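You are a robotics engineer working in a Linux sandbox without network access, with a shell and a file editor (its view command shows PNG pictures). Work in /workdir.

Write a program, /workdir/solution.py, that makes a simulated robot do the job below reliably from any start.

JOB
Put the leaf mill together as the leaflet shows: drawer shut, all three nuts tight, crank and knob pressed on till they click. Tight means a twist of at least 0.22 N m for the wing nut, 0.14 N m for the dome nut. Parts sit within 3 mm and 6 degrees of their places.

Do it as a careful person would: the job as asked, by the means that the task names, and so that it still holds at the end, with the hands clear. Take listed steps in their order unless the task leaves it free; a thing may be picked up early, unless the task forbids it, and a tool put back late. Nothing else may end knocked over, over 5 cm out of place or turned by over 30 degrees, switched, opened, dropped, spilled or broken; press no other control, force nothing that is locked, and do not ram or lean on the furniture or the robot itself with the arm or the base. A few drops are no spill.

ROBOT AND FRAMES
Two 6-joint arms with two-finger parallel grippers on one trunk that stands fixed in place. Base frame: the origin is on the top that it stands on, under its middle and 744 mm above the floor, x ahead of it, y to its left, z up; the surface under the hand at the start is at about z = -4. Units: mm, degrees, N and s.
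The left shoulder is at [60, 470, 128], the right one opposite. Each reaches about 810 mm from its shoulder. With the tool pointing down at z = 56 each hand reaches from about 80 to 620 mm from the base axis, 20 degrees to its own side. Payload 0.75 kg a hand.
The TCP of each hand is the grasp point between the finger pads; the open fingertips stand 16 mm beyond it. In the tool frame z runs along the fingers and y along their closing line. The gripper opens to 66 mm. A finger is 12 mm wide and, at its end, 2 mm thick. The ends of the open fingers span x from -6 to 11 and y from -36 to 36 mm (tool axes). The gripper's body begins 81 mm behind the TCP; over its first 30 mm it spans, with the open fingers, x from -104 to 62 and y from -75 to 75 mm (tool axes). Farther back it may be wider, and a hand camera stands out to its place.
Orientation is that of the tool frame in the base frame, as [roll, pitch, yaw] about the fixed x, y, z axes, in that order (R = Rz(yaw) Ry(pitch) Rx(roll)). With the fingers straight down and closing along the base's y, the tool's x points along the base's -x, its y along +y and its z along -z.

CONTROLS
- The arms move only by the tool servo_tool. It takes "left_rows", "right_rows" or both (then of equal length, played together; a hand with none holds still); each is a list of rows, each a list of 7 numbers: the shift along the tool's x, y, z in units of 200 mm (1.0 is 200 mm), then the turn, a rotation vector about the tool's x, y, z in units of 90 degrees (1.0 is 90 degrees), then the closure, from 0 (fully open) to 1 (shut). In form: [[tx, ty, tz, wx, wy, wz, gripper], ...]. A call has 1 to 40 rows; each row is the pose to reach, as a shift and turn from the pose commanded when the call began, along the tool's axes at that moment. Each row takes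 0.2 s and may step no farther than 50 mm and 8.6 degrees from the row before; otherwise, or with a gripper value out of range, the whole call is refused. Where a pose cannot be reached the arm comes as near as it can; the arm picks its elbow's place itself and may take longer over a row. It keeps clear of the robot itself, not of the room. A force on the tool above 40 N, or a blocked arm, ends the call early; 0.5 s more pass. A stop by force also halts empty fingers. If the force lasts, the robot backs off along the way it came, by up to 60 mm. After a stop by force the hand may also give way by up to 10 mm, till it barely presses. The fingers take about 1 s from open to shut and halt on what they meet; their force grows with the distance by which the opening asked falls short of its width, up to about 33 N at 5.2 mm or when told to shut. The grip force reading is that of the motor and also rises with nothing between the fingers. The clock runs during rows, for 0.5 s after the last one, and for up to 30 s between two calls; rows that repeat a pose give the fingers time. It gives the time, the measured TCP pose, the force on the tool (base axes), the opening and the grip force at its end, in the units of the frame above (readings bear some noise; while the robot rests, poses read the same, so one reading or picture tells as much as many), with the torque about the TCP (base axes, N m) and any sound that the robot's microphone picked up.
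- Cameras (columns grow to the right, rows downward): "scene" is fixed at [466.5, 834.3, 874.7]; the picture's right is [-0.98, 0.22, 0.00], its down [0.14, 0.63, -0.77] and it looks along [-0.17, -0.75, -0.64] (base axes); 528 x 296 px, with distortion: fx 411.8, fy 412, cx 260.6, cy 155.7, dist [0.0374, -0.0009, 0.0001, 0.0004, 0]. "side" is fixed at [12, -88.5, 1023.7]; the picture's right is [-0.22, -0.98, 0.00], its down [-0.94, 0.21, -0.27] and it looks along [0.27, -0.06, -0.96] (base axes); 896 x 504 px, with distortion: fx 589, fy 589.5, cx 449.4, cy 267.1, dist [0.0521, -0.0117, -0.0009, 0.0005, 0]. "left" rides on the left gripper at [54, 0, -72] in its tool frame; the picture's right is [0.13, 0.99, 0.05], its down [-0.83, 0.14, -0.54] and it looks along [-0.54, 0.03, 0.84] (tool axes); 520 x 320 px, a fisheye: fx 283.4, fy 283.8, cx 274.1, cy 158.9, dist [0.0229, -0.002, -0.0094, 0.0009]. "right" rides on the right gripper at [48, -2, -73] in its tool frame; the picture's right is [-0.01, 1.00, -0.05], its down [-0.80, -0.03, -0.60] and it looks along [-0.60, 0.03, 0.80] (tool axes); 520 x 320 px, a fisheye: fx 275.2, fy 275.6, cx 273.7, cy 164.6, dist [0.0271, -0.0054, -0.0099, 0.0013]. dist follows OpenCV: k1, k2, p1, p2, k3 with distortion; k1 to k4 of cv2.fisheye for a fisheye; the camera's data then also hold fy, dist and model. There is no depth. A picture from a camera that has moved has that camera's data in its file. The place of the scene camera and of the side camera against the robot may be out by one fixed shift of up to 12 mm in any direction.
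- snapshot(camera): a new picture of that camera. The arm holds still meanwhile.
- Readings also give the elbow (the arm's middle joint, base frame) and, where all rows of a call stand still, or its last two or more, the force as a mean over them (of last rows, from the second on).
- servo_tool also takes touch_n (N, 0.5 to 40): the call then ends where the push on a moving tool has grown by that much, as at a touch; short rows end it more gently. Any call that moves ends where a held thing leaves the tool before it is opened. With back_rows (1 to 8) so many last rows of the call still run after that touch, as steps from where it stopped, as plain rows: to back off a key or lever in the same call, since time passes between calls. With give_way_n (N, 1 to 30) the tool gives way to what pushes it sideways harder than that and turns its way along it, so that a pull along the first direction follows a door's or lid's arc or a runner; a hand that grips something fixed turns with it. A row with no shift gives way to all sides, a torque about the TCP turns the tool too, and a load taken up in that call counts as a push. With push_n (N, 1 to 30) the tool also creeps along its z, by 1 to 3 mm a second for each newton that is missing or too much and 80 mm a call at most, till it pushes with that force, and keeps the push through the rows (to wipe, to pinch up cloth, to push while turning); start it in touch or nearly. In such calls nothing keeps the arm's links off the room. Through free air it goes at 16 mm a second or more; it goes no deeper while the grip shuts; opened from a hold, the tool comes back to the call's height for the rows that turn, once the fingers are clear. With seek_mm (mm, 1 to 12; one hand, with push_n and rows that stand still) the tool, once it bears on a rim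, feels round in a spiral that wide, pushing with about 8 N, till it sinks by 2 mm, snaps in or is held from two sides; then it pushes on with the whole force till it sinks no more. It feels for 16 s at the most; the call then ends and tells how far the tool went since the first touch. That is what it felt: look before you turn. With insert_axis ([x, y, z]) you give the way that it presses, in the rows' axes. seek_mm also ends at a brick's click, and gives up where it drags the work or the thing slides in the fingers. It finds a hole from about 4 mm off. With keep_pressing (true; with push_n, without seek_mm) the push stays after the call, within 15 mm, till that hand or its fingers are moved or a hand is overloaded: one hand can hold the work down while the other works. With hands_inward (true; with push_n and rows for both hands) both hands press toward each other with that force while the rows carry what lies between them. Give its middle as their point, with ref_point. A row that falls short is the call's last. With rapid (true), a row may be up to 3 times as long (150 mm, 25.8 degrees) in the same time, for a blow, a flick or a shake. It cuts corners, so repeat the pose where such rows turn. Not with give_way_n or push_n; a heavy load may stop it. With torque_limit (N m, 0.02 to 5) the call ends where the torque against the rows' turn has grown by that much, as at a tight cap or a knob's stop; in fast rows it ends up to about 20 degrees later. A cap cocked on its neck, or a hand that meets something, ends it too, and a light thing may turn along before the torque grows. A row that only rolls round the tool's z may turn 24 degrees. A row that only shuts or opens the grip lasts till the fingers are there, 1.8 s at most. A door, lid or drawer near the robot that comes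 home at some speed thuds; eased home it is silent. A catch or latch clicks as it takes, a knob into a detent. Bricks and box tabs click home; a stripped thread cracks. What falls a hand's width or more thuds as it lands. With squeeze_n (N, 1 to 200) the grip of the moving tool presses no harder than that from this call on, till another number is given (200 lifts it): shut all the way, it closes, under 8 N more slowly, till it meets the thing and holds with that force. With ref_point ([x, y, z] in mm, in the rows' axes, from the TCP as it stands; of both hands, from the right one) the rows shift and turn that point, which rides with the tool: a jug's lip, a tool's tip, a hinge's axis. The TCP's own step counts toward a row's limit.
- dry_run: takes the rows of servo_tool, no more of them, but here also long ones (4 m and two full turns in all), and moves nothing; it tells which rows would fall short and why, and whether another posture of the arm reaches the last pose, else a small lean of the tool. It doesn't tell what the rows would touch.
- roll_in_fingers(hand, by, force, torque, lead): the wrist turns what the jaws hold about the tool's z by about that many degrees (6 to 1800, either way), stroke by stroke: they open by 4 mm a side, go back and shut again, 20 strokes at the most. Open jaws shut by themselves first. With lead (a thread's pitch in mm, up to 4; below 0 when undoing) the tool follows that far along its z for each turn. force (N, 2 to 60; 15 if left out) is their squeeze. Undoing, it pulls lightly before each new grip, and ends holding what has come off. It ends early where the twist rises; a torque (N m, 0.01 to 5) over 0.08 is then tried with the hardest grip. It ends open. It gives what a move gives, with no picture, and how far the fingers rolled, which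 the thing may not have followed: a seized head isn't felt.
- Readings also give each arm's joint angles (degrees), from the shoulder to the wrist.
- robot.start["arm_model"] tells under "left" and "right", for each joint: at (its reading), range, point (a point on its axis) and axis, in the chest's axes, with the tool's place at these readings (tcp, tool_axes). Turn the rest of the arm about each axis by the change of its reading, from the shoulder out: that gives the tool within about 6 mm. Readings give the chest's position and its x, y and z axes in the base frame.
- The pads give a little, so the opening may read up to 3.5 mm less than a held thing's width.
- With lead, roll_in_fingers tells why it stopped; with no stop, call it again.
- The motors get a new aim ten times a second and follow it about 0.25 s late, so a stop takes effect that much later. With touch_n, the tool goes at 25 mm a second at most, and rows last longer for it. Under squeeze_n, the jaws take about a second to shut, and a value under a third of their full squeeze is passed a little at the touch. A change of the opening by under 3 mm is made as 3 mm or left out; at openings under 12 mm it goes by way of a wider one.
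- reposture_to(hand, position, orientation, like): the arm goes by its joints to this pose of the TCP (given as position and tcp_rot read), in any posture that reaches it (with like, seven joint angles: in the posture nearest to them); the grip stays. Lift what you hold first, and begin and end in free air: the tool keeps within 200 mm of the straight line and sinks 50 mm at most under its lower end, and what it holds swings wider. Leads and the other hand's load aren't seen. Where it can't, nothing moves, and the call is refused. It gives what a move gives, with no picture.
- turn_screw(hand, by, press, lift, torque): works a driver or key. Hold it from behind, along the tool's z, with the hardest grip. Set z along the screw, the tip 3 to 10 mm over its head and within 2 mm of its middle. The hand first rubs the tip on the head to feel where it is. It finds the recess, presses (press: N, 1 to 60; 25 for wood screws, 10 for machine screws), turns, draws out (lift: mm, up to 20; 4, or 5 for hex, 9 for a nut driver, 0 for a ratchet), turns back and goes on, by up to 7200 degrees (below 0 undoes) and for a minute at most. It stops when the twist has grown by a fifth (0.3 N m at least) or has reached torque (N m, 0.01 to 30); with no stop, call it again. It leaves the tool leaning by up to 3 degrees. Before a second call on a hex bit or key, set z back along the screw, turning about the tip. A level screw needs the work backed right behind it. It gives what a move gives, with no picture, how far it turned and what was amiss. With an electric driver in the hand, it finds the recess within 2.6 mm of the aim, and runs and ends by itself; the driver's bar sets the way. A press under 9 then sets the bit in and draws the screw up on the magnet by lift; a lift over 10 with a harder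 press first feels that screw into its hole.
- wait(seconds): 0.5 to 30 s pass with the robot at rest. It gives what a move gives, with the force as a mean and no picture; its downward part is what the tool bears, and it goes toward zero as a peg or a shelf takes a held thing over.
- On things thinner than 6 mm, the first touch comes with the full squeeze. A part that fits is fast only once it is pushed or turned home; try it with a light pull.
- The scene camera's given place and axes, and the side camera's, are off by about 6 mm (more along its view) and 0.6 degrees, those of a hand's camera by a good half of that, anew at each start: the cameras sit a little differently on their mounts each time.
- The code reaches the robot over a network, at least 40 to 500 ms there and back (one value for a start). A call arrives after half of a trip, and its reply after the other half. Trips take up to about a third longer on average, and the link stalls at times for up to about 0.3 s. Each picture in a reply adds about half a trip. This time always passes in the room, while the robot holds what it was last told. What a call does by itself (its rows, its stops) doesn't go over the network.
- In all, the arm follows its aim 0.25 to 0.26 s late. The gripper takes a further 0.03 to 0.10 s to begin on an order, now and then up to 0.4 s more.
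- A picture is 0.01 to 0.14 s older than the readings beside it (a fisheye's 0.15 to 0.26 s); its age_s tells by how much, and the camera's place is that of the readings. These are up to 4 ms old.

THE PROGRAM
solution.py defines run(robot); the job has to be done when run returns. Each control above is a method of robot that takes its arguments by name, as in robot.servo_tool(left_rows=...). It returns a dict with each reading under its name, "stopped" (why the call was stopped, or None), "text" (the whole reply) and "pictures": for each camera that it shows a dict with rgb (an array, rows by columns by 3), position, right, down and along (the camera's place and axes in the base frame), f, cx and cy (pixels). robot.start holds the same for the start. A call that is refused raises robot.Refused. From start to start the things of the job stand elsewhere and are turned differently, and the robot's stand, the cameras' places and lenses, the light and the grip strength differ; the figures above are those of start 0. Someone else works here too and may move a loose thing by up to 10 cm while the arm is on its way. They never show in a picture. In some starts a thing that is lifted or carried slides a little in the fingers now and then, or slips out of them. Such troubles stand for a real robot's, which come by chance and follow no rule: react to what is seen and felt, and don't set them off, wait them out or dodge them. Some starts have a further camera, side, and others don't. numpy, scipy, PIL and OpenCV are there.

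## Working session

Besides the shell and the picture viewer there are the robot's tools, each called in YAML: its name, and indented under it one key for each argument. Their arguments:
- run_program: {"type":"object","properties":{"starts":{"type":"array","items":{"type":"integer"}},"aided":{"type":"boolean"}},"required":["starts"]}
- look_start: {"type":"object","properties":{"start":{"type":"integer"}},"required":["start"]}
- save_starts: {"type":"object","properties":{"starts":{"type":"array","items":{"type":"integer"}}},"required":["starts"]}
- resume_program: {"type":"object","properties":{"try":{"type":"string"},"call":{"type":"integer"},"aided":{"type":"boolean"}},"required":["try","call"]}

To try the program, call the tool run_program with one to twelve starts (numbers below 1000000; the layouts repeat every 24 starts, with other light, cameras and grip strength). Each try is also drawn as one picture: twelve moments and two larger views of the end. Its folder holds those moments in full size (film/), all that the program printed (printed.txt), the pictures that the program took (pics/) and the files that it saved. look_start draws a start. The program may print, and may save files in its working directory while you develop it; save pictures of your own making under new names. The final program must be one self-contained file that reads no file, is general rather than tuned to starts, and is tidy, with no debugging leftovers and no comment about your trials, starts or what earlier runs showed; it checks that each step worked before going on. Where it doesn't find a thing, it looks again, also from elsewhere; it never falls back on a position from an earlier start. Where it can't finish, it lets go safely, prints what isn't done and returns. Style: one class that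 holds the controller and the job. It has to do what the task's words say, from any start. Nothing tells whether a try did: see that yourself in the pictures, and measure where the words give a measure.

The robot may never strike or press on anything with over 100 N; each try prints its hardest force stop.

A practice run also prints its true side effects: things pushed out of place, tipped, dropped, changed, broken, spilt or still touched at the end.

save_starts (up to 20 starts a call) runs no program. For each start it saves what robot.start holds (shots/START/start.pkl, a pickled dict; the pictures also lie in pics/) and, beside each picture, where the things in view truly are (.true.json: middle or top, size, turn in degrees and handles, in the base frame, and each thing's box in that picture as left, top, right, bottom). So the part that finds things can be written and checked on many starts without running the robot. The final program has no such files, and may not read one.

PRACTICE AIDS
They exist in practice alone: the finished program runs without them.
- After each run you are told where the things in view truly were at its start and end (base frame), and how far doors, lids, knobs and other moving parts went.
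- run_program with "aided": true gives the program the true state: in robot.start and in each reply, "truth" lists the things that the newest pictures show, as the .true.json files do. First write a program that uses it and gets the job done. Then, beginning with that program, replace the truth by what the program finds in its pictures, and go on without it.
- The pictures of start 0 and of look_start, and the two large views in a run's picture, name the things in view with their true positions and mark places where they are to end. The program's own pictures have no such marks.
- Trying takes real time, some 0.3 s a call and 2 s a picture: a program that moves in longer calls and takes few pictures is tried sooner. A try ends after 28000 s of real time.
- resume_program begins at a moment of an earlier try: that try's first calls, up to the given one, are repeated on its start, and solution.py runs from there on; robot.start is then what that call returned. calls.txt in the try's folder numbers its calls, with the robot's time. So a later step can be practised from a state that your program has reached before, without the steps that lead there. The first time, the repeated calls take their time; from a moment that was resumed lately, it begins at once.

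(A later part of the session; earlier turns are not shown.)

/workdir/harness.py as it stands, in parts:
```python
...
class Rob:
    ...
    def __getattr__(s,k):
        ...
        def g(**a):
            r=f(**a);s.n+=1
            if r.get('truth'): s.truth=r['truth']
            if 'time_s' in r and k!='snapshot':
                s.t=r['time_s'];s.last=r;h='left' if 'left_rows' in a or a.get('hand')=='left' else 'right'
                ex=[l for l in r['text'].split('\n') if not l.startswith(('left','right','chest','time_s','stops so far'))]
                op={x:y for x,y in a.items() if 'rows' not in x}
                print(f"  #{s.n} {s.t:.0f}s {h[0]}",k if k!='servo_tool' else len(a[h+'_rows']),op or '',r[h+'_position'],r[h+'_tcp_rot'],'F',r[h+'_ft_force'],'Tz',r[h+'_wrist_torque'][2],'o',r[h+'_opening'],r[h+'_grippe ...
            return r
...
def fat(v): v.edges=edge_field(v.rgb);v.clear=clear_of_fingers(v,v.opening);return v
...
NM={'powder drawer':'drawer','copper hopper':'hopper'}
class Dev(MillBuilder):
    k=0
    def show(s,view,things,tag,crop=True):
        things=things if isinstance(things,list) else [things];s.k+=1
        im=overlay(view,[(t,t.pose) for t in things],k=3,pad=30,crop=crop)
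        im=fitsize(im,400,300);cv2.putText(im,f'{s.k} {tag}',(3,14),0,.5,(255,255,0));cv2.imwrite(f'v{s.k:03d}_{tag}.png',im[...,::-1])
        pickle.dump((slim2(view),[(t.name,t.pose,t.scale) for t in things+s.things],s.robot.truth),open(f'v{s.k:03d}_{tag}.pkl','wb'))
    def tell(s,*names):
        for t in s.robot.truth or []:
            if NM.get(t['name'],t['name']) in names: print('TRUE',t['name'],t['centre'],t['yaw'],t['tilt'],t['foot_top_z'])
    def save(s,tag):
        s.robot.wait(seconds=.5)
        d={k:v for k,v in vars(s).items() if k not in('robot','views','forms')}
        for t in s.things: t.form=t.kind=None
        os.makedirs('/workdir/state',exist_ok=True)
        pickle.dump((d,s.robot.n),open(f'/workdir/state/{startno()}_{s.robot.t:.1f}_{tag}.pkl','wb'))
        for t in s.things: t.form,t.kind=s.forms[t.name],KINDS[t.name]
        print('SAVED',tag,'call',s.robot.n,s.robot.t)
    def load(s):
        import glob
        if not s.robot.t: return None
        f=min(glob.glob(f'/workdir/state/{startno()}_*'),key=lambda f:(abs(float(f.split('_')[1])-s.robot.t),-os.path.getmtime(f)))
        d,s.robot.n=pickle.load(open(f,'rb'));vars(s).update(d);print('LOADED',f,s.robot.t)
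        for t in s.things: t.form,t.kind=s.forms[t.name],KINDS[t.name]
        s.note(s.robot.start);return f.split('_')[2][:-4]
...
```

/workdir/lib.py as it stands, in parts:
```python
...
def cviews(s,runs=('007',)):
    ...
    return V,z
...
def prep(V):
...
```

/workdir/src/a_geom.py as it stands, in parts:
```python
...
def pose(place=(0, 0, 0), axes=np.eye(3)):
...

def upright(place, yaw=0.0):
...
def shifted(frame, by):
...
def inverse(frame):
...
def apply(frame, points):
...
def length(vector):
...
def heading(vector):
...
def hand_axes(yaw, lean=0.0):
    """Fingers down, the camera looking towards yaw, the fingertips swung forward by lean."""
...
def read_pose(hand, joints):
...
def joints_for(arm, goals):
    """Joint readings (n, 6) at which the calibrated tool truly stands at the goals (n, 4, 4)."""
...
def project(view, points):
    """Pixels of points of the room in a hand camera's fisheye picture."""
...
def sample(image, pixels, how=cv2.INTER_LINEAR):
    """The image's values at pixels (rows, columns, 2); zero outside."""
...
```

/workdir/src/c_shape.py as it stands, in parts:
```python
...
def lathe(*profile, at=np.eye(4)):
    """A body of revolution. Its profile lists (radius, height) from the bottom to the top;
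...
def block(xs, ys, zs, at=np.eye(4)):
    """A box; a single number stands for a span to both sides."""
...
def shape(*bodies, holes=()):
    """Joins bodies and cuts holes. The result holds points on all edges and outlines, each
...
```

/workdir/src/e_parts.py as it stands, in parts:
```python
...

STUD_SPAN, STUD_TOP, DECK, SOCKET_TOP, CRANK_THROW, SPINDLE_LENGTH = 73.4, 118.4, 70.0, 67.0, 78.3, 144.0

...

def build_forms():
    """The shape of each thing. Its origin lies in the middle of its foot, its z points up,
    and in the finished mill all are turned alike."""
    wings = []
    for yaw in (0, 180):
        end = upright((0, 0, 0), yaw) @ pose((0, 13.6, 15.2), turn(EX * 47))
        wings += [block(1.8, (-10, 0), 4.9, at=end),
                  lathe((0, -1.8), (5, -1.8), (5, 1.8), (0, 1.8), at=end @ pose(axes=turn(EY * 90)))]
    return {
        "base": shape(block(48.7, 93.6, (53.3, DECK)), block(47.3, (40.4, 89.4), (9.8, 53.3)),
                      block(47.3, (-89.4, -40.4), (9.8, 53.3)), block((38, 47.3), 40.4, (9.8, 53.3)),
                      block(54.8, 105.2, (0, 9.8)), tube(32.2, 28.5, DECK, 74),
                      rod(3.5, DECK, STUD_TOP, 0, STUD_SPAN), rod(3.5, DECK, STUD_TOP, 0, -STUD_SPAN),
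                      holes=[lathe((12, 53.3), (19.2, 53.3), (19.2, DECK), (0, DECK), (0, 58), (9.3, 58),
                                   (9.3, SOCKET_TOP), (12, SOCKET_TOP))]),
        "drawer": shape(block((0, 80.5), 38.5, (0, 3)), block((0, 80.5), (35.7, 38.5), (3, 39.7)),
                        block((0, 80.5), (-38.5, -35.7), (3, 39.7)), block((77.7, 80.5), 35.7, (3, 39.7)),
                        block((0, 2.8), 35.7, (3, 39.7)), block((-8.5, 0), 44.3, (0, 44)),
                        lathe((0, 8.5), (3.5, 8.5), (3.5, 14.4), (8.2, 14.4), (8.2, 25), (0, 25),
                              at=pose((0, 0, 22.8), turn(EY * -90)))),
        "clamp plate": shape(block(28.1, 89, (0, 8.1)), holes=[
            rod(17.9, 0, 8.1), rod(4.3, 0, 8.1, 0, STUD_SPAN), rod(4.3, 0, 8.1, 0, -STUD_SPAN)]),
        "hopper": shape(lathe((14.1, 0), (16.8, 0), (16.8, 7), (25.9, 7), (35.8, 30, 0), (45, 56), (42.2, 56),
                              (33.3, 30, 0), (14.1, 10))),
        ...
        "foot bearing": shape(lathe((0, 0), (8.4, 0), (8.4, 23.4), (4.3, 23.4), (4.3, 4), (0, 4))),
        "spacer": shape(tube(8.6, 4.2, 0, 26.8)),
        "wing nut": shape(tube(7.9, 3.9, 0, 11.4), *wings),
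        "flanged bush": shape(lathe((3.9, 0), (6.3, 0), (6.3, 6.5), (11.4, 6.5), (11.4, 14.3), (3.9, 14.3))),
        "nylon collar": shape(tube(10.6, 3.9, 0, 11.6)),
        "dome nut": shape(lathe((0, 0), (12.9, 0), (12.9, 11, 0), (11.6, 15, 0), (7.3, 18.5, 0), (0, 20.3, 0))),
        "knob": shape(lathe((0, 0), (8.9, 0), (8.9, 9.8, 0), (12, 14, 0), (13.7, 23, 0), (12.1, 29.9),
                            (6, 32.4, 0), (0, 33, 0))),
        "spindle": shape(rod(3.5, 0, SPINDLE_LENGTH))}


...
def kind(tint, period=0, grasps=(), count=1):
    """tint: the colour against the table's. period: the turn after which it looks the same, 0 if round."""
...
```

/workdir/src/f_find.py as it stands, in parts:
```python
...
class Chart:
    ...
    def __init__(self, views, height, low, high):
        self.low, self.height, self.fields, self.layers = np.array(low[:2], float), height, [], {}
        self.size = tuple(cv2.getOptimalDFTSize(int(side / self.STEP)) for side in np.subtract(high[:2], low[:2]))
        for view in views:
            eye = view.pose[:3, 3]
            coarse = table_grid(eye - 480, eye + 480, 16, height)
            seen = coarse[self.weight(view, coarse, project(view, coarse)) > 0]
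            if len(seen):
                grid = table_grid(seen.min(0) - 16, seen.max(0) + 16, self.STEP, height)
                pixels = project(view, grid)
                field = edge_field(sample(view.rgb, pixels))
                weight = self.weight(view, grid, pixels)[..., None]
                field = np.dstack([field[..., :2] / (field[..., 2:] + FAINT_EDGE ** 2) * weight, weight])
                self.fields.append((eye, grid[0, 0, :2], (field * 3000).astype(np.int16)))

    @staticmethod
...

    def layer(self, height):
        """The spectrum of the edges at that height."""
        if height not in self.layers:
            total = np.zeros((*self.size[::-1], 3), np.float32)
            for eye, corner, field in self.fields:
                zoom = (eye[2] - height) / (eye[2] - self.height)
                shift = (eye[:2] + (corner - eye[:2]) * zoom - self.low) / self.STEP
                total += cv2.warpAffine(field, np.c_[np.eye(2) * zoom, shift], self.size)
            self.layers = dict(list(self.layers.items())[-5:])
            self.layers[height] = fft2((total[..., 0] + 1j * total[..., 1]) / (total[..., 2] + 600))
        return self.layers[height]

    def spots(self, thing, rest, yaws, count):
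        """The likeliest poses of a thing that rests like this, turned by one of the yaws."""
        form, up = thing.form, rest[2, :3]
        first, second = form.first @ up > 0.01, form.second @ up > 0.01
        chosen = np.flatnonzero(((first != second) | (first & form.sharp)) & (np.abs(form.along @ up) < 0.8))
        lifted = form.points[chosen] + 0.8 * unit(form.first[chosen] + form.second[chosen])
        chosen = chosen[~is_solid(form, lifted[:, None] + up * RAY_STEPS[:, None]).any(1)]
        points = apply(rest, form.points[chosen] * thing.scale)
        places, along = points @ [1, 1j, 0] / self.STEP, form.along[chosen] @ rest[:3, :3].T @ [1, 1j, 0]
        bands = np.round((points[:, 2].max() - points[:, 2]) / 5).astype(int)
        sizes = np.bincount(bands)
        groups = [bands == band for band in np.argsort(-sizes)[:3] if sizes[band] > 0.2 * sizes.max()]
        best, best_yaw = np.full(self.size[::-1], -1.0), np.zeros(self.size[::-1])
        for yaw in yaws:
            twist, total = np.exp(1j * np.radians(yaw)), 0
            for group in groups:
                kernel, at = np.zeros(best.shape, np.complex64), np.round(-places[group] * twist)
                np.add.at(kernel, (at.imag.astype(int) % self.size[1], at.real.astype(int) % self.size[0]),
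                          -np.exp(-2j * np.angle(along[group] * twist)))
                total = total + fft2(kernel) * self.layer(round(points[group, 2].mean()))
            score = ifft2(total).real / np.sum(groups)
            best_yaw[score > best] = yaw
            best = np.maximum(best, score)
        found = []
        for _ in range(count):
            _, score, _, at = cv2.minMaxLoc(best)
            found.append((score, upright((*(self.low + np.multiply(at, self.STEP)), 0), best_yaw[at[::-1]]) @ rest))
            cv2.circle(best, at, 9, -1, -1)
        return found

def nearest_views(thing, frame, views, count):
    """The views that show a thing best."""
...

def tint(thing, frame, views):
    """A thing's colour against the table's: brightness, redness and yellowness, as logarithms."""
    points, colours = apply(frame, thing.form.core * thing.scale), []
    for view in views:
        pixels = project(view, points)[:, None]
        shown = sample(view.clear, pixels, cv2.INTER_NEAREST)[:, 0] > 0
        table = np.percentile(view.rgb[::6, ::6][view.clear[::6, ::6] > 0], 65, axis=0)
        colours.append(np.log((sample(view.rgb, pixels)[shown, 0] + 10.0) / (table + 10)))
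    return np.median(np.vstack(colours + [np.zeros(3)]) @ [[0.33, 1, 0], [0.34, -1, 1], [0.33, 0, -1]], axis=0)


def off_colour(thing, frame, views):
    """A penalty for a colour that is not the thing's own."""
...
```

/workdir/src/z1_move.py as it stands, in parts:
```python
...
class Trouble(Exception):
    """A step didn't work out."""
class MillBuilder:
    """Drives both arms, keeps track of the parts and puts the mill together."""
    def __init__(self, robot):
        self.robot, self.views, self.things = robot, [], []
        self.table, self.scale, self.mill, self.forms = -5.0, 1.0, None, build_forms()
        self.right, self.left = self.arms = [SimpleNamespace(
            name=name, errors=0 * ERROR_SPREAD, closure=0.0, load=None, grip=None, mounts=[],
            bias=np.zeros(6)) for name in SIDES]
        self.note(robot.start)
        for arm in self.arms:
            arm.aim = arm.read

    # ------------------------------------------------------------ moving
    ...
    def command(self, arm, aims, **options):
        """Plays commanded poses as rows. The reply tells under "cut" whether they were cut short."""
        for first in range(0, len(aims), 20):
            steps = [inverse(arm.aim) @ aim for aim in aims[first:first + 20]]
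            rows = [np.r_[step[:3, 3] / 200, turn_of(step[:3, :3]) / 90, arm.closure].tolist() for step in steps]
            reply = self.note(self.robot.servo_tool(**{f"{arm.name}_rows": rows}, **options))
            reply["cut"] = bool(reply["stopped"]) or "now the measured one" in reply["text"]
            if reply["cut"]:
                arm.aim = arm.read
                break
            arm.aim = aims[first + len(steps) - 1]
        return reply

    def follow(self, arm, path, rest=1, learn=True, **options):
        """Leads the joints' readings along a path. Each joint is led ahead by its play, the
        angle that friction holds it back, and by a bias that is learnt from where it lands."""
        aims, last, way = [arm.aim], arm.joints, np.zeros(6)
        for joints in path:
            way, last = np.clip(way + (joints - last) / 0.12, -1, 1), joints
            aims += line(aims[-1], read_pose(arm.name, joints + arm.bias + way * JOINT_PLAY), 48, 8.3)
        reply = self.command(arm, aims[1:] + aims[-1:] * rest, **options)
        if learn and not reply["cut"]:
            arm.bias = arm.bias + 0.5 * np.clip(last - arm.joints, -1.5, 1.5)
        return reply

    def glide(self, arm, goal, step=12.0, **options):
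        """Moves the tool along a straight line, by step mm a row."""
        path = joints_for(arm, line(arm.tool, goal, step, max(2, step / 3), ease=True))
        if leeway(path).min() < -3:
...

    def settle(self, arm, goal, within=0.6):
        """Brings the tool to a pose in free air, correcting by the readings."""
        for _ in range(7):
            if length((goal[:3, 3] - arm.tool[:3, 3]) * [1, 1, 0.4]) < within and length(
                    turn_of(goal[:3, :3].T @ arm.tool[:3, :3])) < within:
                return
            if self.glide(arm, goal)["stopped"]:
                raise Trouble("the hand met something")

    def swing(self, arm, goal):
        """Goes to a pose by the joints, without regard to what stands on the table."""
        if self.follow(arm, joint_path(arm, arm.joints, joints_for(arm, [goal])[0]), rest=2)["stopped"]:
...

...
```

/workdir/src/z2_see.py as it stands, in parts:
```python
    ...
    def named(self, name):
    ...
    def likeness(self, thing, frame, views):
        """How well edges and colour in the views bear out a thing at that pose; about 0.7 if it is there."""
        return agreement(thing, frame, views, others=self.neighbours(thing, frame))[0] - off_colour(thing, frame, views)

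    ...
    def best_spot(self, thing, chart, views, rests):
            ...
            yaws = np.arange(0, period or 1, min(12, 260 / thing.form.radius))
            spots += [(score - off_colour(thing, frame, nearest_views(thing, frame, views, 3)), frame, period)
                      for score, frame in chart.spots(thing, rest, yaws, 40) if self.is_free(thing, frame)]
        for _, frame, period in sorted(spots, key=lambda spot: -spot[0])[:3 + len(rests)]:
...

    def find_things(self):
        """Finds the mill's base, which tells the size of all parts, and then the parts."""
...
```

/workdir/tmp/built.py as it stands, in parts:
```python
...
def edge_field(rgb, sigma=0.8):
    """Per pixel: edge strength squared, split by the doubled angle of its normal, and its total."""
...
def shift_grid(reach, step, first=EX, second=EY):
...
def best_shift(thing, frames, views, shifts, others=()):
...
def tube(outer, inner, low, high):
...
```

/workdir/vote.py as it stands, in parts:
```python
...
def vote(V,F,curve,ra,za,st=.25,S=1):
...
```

View /workdir/tmp/a.png

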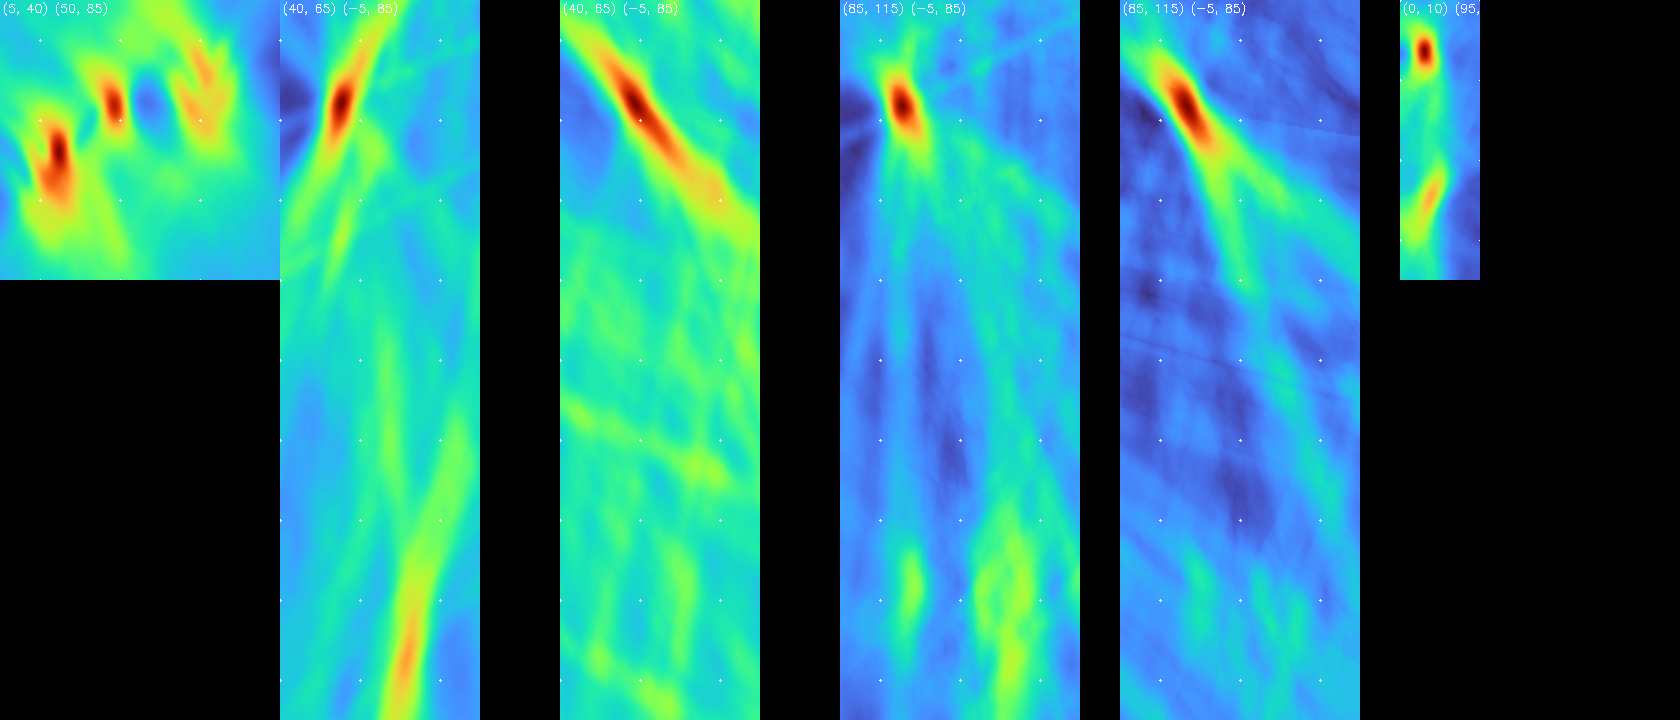

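```bash
cd /workdir && cat > /tmp/t5.py <<'E'
import sys;sys.path.insert(0,'/workdir')
from vote import *
def T(*b,**k): return SimpleNamespace(form=shape(*b,**k),scale=1.)
for s,F0,S in((1,[293.6,-74.8,.8],1.),(0,[344.8,-128,1.1],.984)):
    V,z=cviews(s,('007','005'));prep(V);F=upright([*F0[:2],z],F0[2]);c=apply(F,[0,0,60])
    V=[v for v in V if length(v.pose[:3,3]-c)<260 and sample(v.clear,project(v,c[None,None]))[0,0]];print(len(V))
    slab=T(block(48.4,93,(71,72.2)));slab.scale=S;F=best_shift(slab,[F],V,shift_grid(8,1));F,q=fit(slab,F,V,[3,3,0,0,0,3]);print(F[:3,3],q)
    for n,t,at in[('slab',slab,(0,0,0)),('hole',T(lathe((19.2,55),(60,55,0),(60,72.2,0),(19.2,72.2))),(0,0,0)),('seat',T(tube(32.2,28.6,72.2,76)),(0,0,0)),('sock',T(tube(12.2,9,64,66.3)),(0,0,0)),('stud',T(lathe((0,108,0),(3.8,108,0),(3.8,122.8,0),(3,123.8),(0,123.8))),(0,73.4,0)),('stud',T(lathe((0,108,0),(3.8,108,0),(3.8,122.8,0),(3,123.8),(0,123.8))),(0,-73.4,0))]:
        t.scale=S;G,q=fit(t,F@pose(np.array(at)*S),V,[2,2,2,0,0,0],reaches=(2,1.5,1.2));print(n,apply(inverse(F),G[:3,3])/S,round(q,2))
    vote(V,F,[(EY*y,-EX,EY) for y in range(-80,81,20)],(50,65),(-5,20),S=S)
    for sg in(1,-1):vote(V,F,[(EX*x,sg*EY,EX) for x in range(-40,41,20)],(88,115),(-5,20),S=S)
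E
python3 /tmp/t5.py
```

```text
21
[294.55 -74.49  -0.77] 0.5800227852247463
slab [-0.    0.    0.02] 0.58
hole [-1.47 -0.14  0.08] 0.27
seat [-0.82 -0.25  0.38] 0.41
sock [-1.26 -0.1   0.56] 0.55
stud [-1.44 73.5   0.06] 0.38
stud [ -1.59 -73.48  -0.24] 0.39
[(61.0, 18.5, 0.55), (56.75, 11.0, 0.84), (56.75, 3.25, 1.0)]
[(112.5, 19.5, 0.76), (93.5, 19.0, 0.57), (88.75, 18.0, 0.57), (105.25, 17.75, 0.67), (97.0, 17.25, 0.61), (113.0, 16.75, 0.78), (90.75, 16.25, 0.63), (105.5, 15.5, 0.69), (94.5, 13.25, 1.0), (90.0, 11.75, 0.69), (106.0, 9.75, 0.85), (102.5, 8.75, 0.93), (94.75, 6.75, 0.94), (103.25, 6.5, 0.95), (90.25, 5.75, 0.68), (96.0, 5.75, 0.94), (104.5, 4.25, 0.94), (107.25, 3.5, 0.84), (99.0, 3.0, 0.87), (108.25, 1.5, 0.84), (97.5, 0.5, 0.8), (113.5, 0.25, 0.81), (114.5, -1.25, 0.75), (100.5, -2.5, 0.82), (94.5, -3.25, 0.58), (106.0, -4.25, 0.87)]
[(104.0, 18.0, 0.68), (107.5, 16.5, 0.87), (113.75, 16.25, 0.84), (102.75, 11.5, 0.84), (108.5, 11.25, 0.93), (94.5, 10.0, 0.81), (103.25, 7.25, 0.87), (109.75, 6.25, 0.82), (105.75, 6.0, 0.79), (94.5, 3.0, 0.64), (106.5, 1.5, 0.94)]
12
[ 345.96 -128.24   -4.25] 0.5386721352120013
slab [-0.04  0.04  0.33] 0.55
hole [-1.47  0.08  0.39] 0.29
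seat [-0.83  0.05  0.39] 0.38
sock [-1.29  0.1   0.75] 0.57
stud [-1.24 73.76 -0.06] 0.41
stud [ -1.35 -73.24   0.2 ] 0.42
[(55.75, 17.25, 0.63), (54.25, 15.5, 0.63), (58.0, 15.0, 0.8), (59.5, 12.25, 0.76), (52.5, 11.25, 0.65), (58.25, 10.75, 0.75), (56.5, 9.5, 0.79), (52.75, 9.0, 0.64), (61.5, 5.5, 0.57), (56.5, 2.25, 1.0), (51.0, -1.5, 0.66)]
[(104.0, 19.75, 0.64), (102.5, 18.25, 0.58), (102.75, 15.75, 0.63), (105.5, 14.0, 0.58), (97.0, 9.25, 0.84), (103.5, 8.25, 1.0), (97.25, 8.0, 0.85), (97.75, 6.75, 0.85), (99.25, 6.5, 0.72), (95.75, 6.25, 0.86), (103.75, -0.5, 0.95), (107.0, -2.75, 0.81), (96.5, -4.5, 0.71)]
[(109.25, 19.75, 0.65), (92.5, 19.5, 0.57), (106.25, 19.5, 0.62), (91.25, 18.25, 0.61), (94.75, 17.75, 0.56), (101.5, 17.75, 0.66), (100.0, 17.0, 0.65), (92.75, 16.25, 0.6), (101.5, 12.5, 0.77), (105.75, 11.0, 0.87), (95.0, 10.5, 0.86), (103.0, 10.5, 0.75), (106.25, 9.75, 0.87), (96.25, 9.5, 0.86), (112.75, 8.75, 0.61), (114.5, 7.75, 0.62), (108.75, 5.75, 0.84), (93.5, 4.5, 0.61), (97.0, 4.5, 0.7), (102.25, 3.25, 0.66), (93.75, 2.75, 0.61), (97.0, 2.25, 0.7), (109.75, 1.25, 0.9), (103.0, 1.0, 0.7), (104.5, 0.75, 0.68), (111.75, -1.75, 1.0)]
```

```bash
cd /workdir
python3 - <<'E'
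s=open('src/e_parts.py').read()
i=s.index('        "base": shape(');j=s.index('        "drawer": shape(')
s=s[:i]+'''        "base": shape(block((FRONT, 49.7), 93, (55.3, DECK)), block((FRONT, 49.7), (40.4, 93), (SILL, 55.3)),
                      block((FRONT, 49.7), (-93, -40.4), (SILL, 55.3)), block((40, 49.7), 40.4, (SILL, 55.3)),
                      block((-55.3, 58), 105, (0, SILL)), tube(32.2, 28.6, DECK, 76.4),
                      *[stud(DECK, STUD_TOP, 18, side * STUD_SPAN) for side in (-1, 1)],
                      holes=[lathe((12.2, 55.3), (19.2, 55.3), (19.2, DECK), (0, DECK), (0, 58.7), (9, 58.7),
                                   (9, SOCKET_TOP), (12.2, SOCKET_TOP))]),
'''+s[j:]
s=s.replace("STUD_SPAN, STUD_TOP, DECK, SOCKET_TOP, CRANK_THROW, SPINDLE_LENGTH = 73.4, 118.4, 70.0, 67.0, 78.3, 144.0","FRONT, SILL, SOCKET_TOP, DECK, STUD_TOP, STUD_SPAN = -47.0, 12.6, 66.9, 72.4, 123.8, 73.5\nCRANK_THROW, SPINDLE_LENGTH = 78.3, 144.0")
s=s.replace('''def build_forms''','''def stud(low, high, thread, y=0.0):
    return lathe((0, low), (3.6, low), (3.6, high - thread, 0), (3.9, high - thread + 1), (3.9, high - 1, 0),
                 (3, high), (0, high), at=pose(EY * y))


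def build_forms''').replace("shape(rod(3.5, 0, SPINDLE_LENGTH))","shape(stud(0, SPINDLE_LENGTH, 13))")
open('src/e_parts.py','w').write(s)

s=open('src/f_find.py').read()
s=s.replace('''                field = edge_field(sample(view.rgb, pixels))
                weight = self.weight(view, grid, pixels)[..., None]
                field = np.dstack([field[..., :2] / (field[..., 2:] + FAINT_EDGE ** 2) * weight, weight])
                self.fields.append((eye, grid[0, 0, :2], (field * 3000).astype(np.int16)))
''','''                rgb, weight = sample(view.rgb, pixels), 3000 * self.weight(view, grid, pixels)[..., None]
                edges = edge_field(rgb)
                self.fields.append((eye, grid[0, 0, :2], [np.dstack([values * weight, weight]).astype(np.int16) for values in (
                    edges[..., :2] / (edges[..., 2:] + FAINT_EDGE ** 2), tints(rgb, view))]))
''')
i=s.index("    def layer(");j=s.index("    def spots(")
s=s[:i]+'''    def mean(self, which, height):
        """The views' mean of the edges (0) or the tints (1) at that height."""
        total = np.zeros((*self.size[::-1], 3 + which), np.float32)
        for eye, corner, fields in self.fields:
            zoom = (eye[2] - height) / (eye[2] - self.height)
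            shift = (eye[:2] + (corner - eye[:2]) * zoom - self.low) / self.STEP
            total += cv2.warpAffine(fields[which], np.c_[np.eye(2) * zoom, shift], self.size)
        return total[..., :-1] / (total[..., -1:] + 200)

    def layer(self, height):
        """The spectrum of the edges at that height."""
        if height not in self.layers:
            self.layers = dict(list(self.layers.items())[-5:])
            self.layers[height] = fft2(self.mean(0, height) @ np.complex64([1, 1j]))
        return self.layers[height]

    def stencil(self, places, values):
        """The spectrum that gathers a layer's values from these places (x + iy) around each spot."""
        kernel, at = np.zeros(self.size[::-1], np.complex64), np.round(-places / self.STEP)
        np.add.at(kernel, (at.imag.astype(int) % self.size[1], at.real.astype(int) % self.size[0]), values)
        return fft2(kernel)

'''+s[j:]
i=s.index("        points = apply(rest, form.points[chosen]");j=s.index("            best_yaw[score > best]")
s=s[:i]+'''        points, core = apply(rest, form.points[chosen] * thing.scale), apply(rest, form.core * thing.scale)
        along = form.along[chosen] @ rest[:3, :3].T
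        bands = np.round((points[:, 2].max() - points[:, 2]) / 5).astype(int)
        sizes = np.bincount(bands)
        groups = [bands == band for band in np.argsort(-sizes)[:3] if sizes[band] > 0.2 * sizes.max()]
        wrong = fft2(np.minimum(colour_penalty(thing, self.mean(1, np.percentile(core[:, 2], 75))), 0.5).astype(np.float32))
        best, best_yaw = np.full(self.size[::-1], -1.0), np.zeros(self.size[::-1])
        for yaw in yaws:
            flat = np.array([1, 1j, 0]) * np.exp(1j * np.radians(yaw))
            total = wrong * self.stencil(core @ flat, -1 / len(core))
            for group in groups:
                total += self.layer(round(points[group, 2].mean())) * self.stencil(
                    points[group] @ flat, -np.exp(-2j * np.angle(along[group] @ flat)) / np.sum(groups))
            score = ifft2(total).real
'''+s[j:]
i=s.index("def tint(")
s=s[:i]+'''def tints(rgb, view):
    """Colours against the table's in that view: brightness, redness and yellowness, as logarithms."""
    table = np.percentile(view.rgb[::6, ::6][view.clear[::6, ::6] > 0], 65, axis=0)
    return np.log((rgb + 10.0) / (table + 10)) @ [[0.33, 1, 0], [0.34, -1, 1], [0.33, 0, -1]]


def colour_penalty(thing, tint):
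    own = thing.kind.tint
    spread = [0.17, 0.06 + 0.15 * abs(own[1]), 0.09 + 0.25 * max(own[2], 0)]
    return 0.15 * np.maximum(0.0, length((tint - own) / spread) - 2)


def tint_of(thing, frame, views):
    points, seen = apply(frame, thing.form.core * thing.scale), [np.zeros(3)]
    for view in views:
        pixels = project(view, points)[:, None]
        seen.append(tints(sample(view.rgb, pixels)[sample(view.clear, pixels, cv2.INTER_NEAREST) > 0], view))
    return np.median(np.vstack(seen), axis=0)
'''
open('src/f_find.py','w').write(s)

s=open('src/z2_see.py').read()
s=s.replace("[0] - off_colour(thing, frame, views)","[0] - colour_penalty(\n            thing, tint_of(thing, frame, views))")
s=s.replace('''[(score - off_colour(thing, frame, nearest_views(thing, frame, views, 3)), frame, period)
                      for score, frame in chart.spots(thing, rest, yaws, 40)''','''[(score, frame, period) for score, frame in chart.spots(thing, rest, yaws, 30)''')
open('src/z2_see.py','w').write(s)

s=open('src/z1_move.py').read()
s=s.replace("bias=np.zeros(6))","bias=np.zeros(6), play=JOINT_PLAY, unsure=True)")
s=s.replace('''        for arm in self.arms:
            arm.aim = arm.read
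''','''        for arm in self.arms:
            arm.aim = pose(arm.read[:3, 3], hand_axes(heading(-arm.read[:3, 0])))
''')
s=s.replace('''            if reply["cut"]:
                arm.aim = arm.read
                break
''','''            if reply["cut"]:
                arm.unsure = "now the measured one" not in reply["text"]
                arm.aim = pose(arm.read[:3, 3], arm.aim[:3, :3]) if arm.unsure else arm.read
                break
''')
s=s.replace("joints + arm.bias + way * JOINT_PLAY","joints + arm.bias + way * arm.play")
s=s.replace('''        if learn and not reply["cut"]:
            arm.bias = arm.bias + 0.5 * np.clip(last - arm.joints, -1.5, 1.5)
''','''        if learn and not reply["cut"]:
            short = np.clip(last - arm.joints, -1.5, 1.5)
            if arm.unsure:
                arm.aim, arm.unsure = shifted(arm.aim, (arm.read - read_pose(arm.name, last))[:3, 3]), False
            else:
                arm.bias, arm.play = arm.bias + 0.45 * short, np.clip(arm.play + 0.08 * way * short, 0, 2 * JOINT_PLAY)
''').replace("/ 0.12, -1, 1)","/ 0.08, -1, 1)")
i=s.index("    def settle(");j=s.index("    def swing(")
s=s[:i]+'''    def settle(self, arm, goal, within=0.6, back=EZ):
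        """Brings the tool to a pose in free air. Where it lands off, it draws back and comes again."""
        reply = self.glide(arm, goal, 8)
        for _ in range(5):
            if reply["stopped"]:
                raise Trouble("the hand met something")
            print("    settle", arm.tool[:3, 3] - goal[:3, 3])
            if length((goal[:3, 3] - arm.tool[:3, 3]) * (1 - 0.6 * np.abs(back))) < within:
                return
            reply = self.follow(arm, joints_for(arm, shifted(goal, np.outer([5, 5, 2, 0], back))))

'''+s[j:]
open('src/z1_move.py','w').write(s)
s=open('harness.py').read()
s=s.replace("class Dev(MillBuilder):\n    k=0\n","""class Dev(MillBuilder):
    k=0
    def command(s,arm,aims,**o):
        r=super().command(arm,aims,**o)
        with open('cmd.pkl','ab') as f: pickle.dump((arm.name,arm.aim,arm.read,arm.force,arm.torque,r['cut'] or arm.unsure,o),f)
        return r
""").replace("r['stopped'] or '',ex or ''","ex or r['stopped'] or ''")
open('harness.py','w').write(s)
E
cat > t_find.py <<'E'
from harness import *
import io,contextlib
F=build_forms()
for f in sys.argv[1:]:
    m=MillBuilder.__new__(MillBuilder);m.forms=F;m.scale=1;m.things=[]
    m.arms,m.table,m.views,T=pickle.load(open(f,'rb'));[fat(v) for v in m.views]
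    t0=time.process_time();o=io.StringIO()
    with contextlib.redirect_stdout(o): m.find_things()
    L=[l.split('[')[0].split()[-1] for l in o.getvalue().split('\n') if l.startswith('found')];bad=[]
    for t in T:
        n=NM.get(t['name'],t['name']);d=min(length(apply(x.pose,{'drawer':[28,0,0],'crank':[0,-39,0]}.get(n,[0,0,0]))[:2]-t['centre'][:2]) for x in m.named(n))
        if d>14:bad.append((n,d))
    print(f[-12:],'%.0fs %.3f'%(time.process_time()-t0,m.scale),' '.join(L),bad)
E
(python3 t_find.py data/survey[0-3].pkl > /tmp/o1 2>&1 & python3 t_find.py data/survey[4-7].pkl > /tmp/o2 2>&1; wait); cat /tmp/o1 /tmp/o2
```

```text
/survey0.pkl 12s 0.982 0.53 0.85 0.84 0.64 0.76 0.76 0.75 0.87 0.79 0.98 0.95 0.49 0.45 0.86 0.91 1.0 0.88 []
/survey1.pkl 12s 0.998 0.68 0.9 0.85 0.71 0.76 0.79 0.73 0.8 0.8 1.01 0.95 0.4 0.37 0.93 0.94 1.07 1.0 []
/survey2.pkl 12s 0.997 0.58 0.87 0.86 0.72 0.8 0.77 0.86 0.87 0.86 0.99 0.97 0.49 0.4 0.9 0.98 1.01 1.01 []
/survey3.pkl 13s 0.990 0.59 0.87 0.95 0.6 0.62 0.59 0.78 0.7 0.87 1.0 0.93 0.49 0.4 0.82 0.95 0.88 0.9 []
/survey4.pkl 12s 1.036 0.69 0.84 0.75 0.77 0.8 0.78 0.86 0.84 0.77 1.0 0.97 0.46 0.38 0.84 0.92 1.01 0.99 []
/survey5.pkl 12s 0.983 0.66 0.92 0.99 0.74 0.86 0.63 0.85 0.71 0.85 0.93 0.91 0.33 0.09 1.0 0.97 1.08 0.96 [('wing nut', np.float64(648.4451393152632))]
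/survey6.pkl 12s 0.994 0.59 0.94 0.9 0.62 0.83 0.65 0.78 0.73 0.88 0.97 0.93 0.38 0.35 0.96 1.03 1.02 0.97 []
/survey7.pkl 12s 0.995 0.55 0.9 0.85 0.52 0.86 0.67 0.82 0.83 0.76 1.02 1.02 0.47 0.42 0.91 1.01 1.0 0.88 []
```

```bash
cd /workdir && ls && wc -l src/*.py lib.py harness.py solution.py
```

```text
__pycache__
ba.py
data
dev.py
fitm.py
harness.py
kin.py
lib.py
pics
plot.py
runs
sheet.py
shots
solution.py
src
start0
state
t_cal.py
t_dims.py
t_fin.py
t_find.py
tmp
vote.py
  195 src/a_geom.py
  116 src/b_calib.py
  136 src/c_shape.py
  120 src/d_fit.py
   99 src/e_parts.py
  109 src/f_find.py
  160 src/z1_move.py
   89 src/z2_see.py
   94 src/z3_job.py
   66 lib.py
   52 harness.py
   32 solution.py
 1268 total
```

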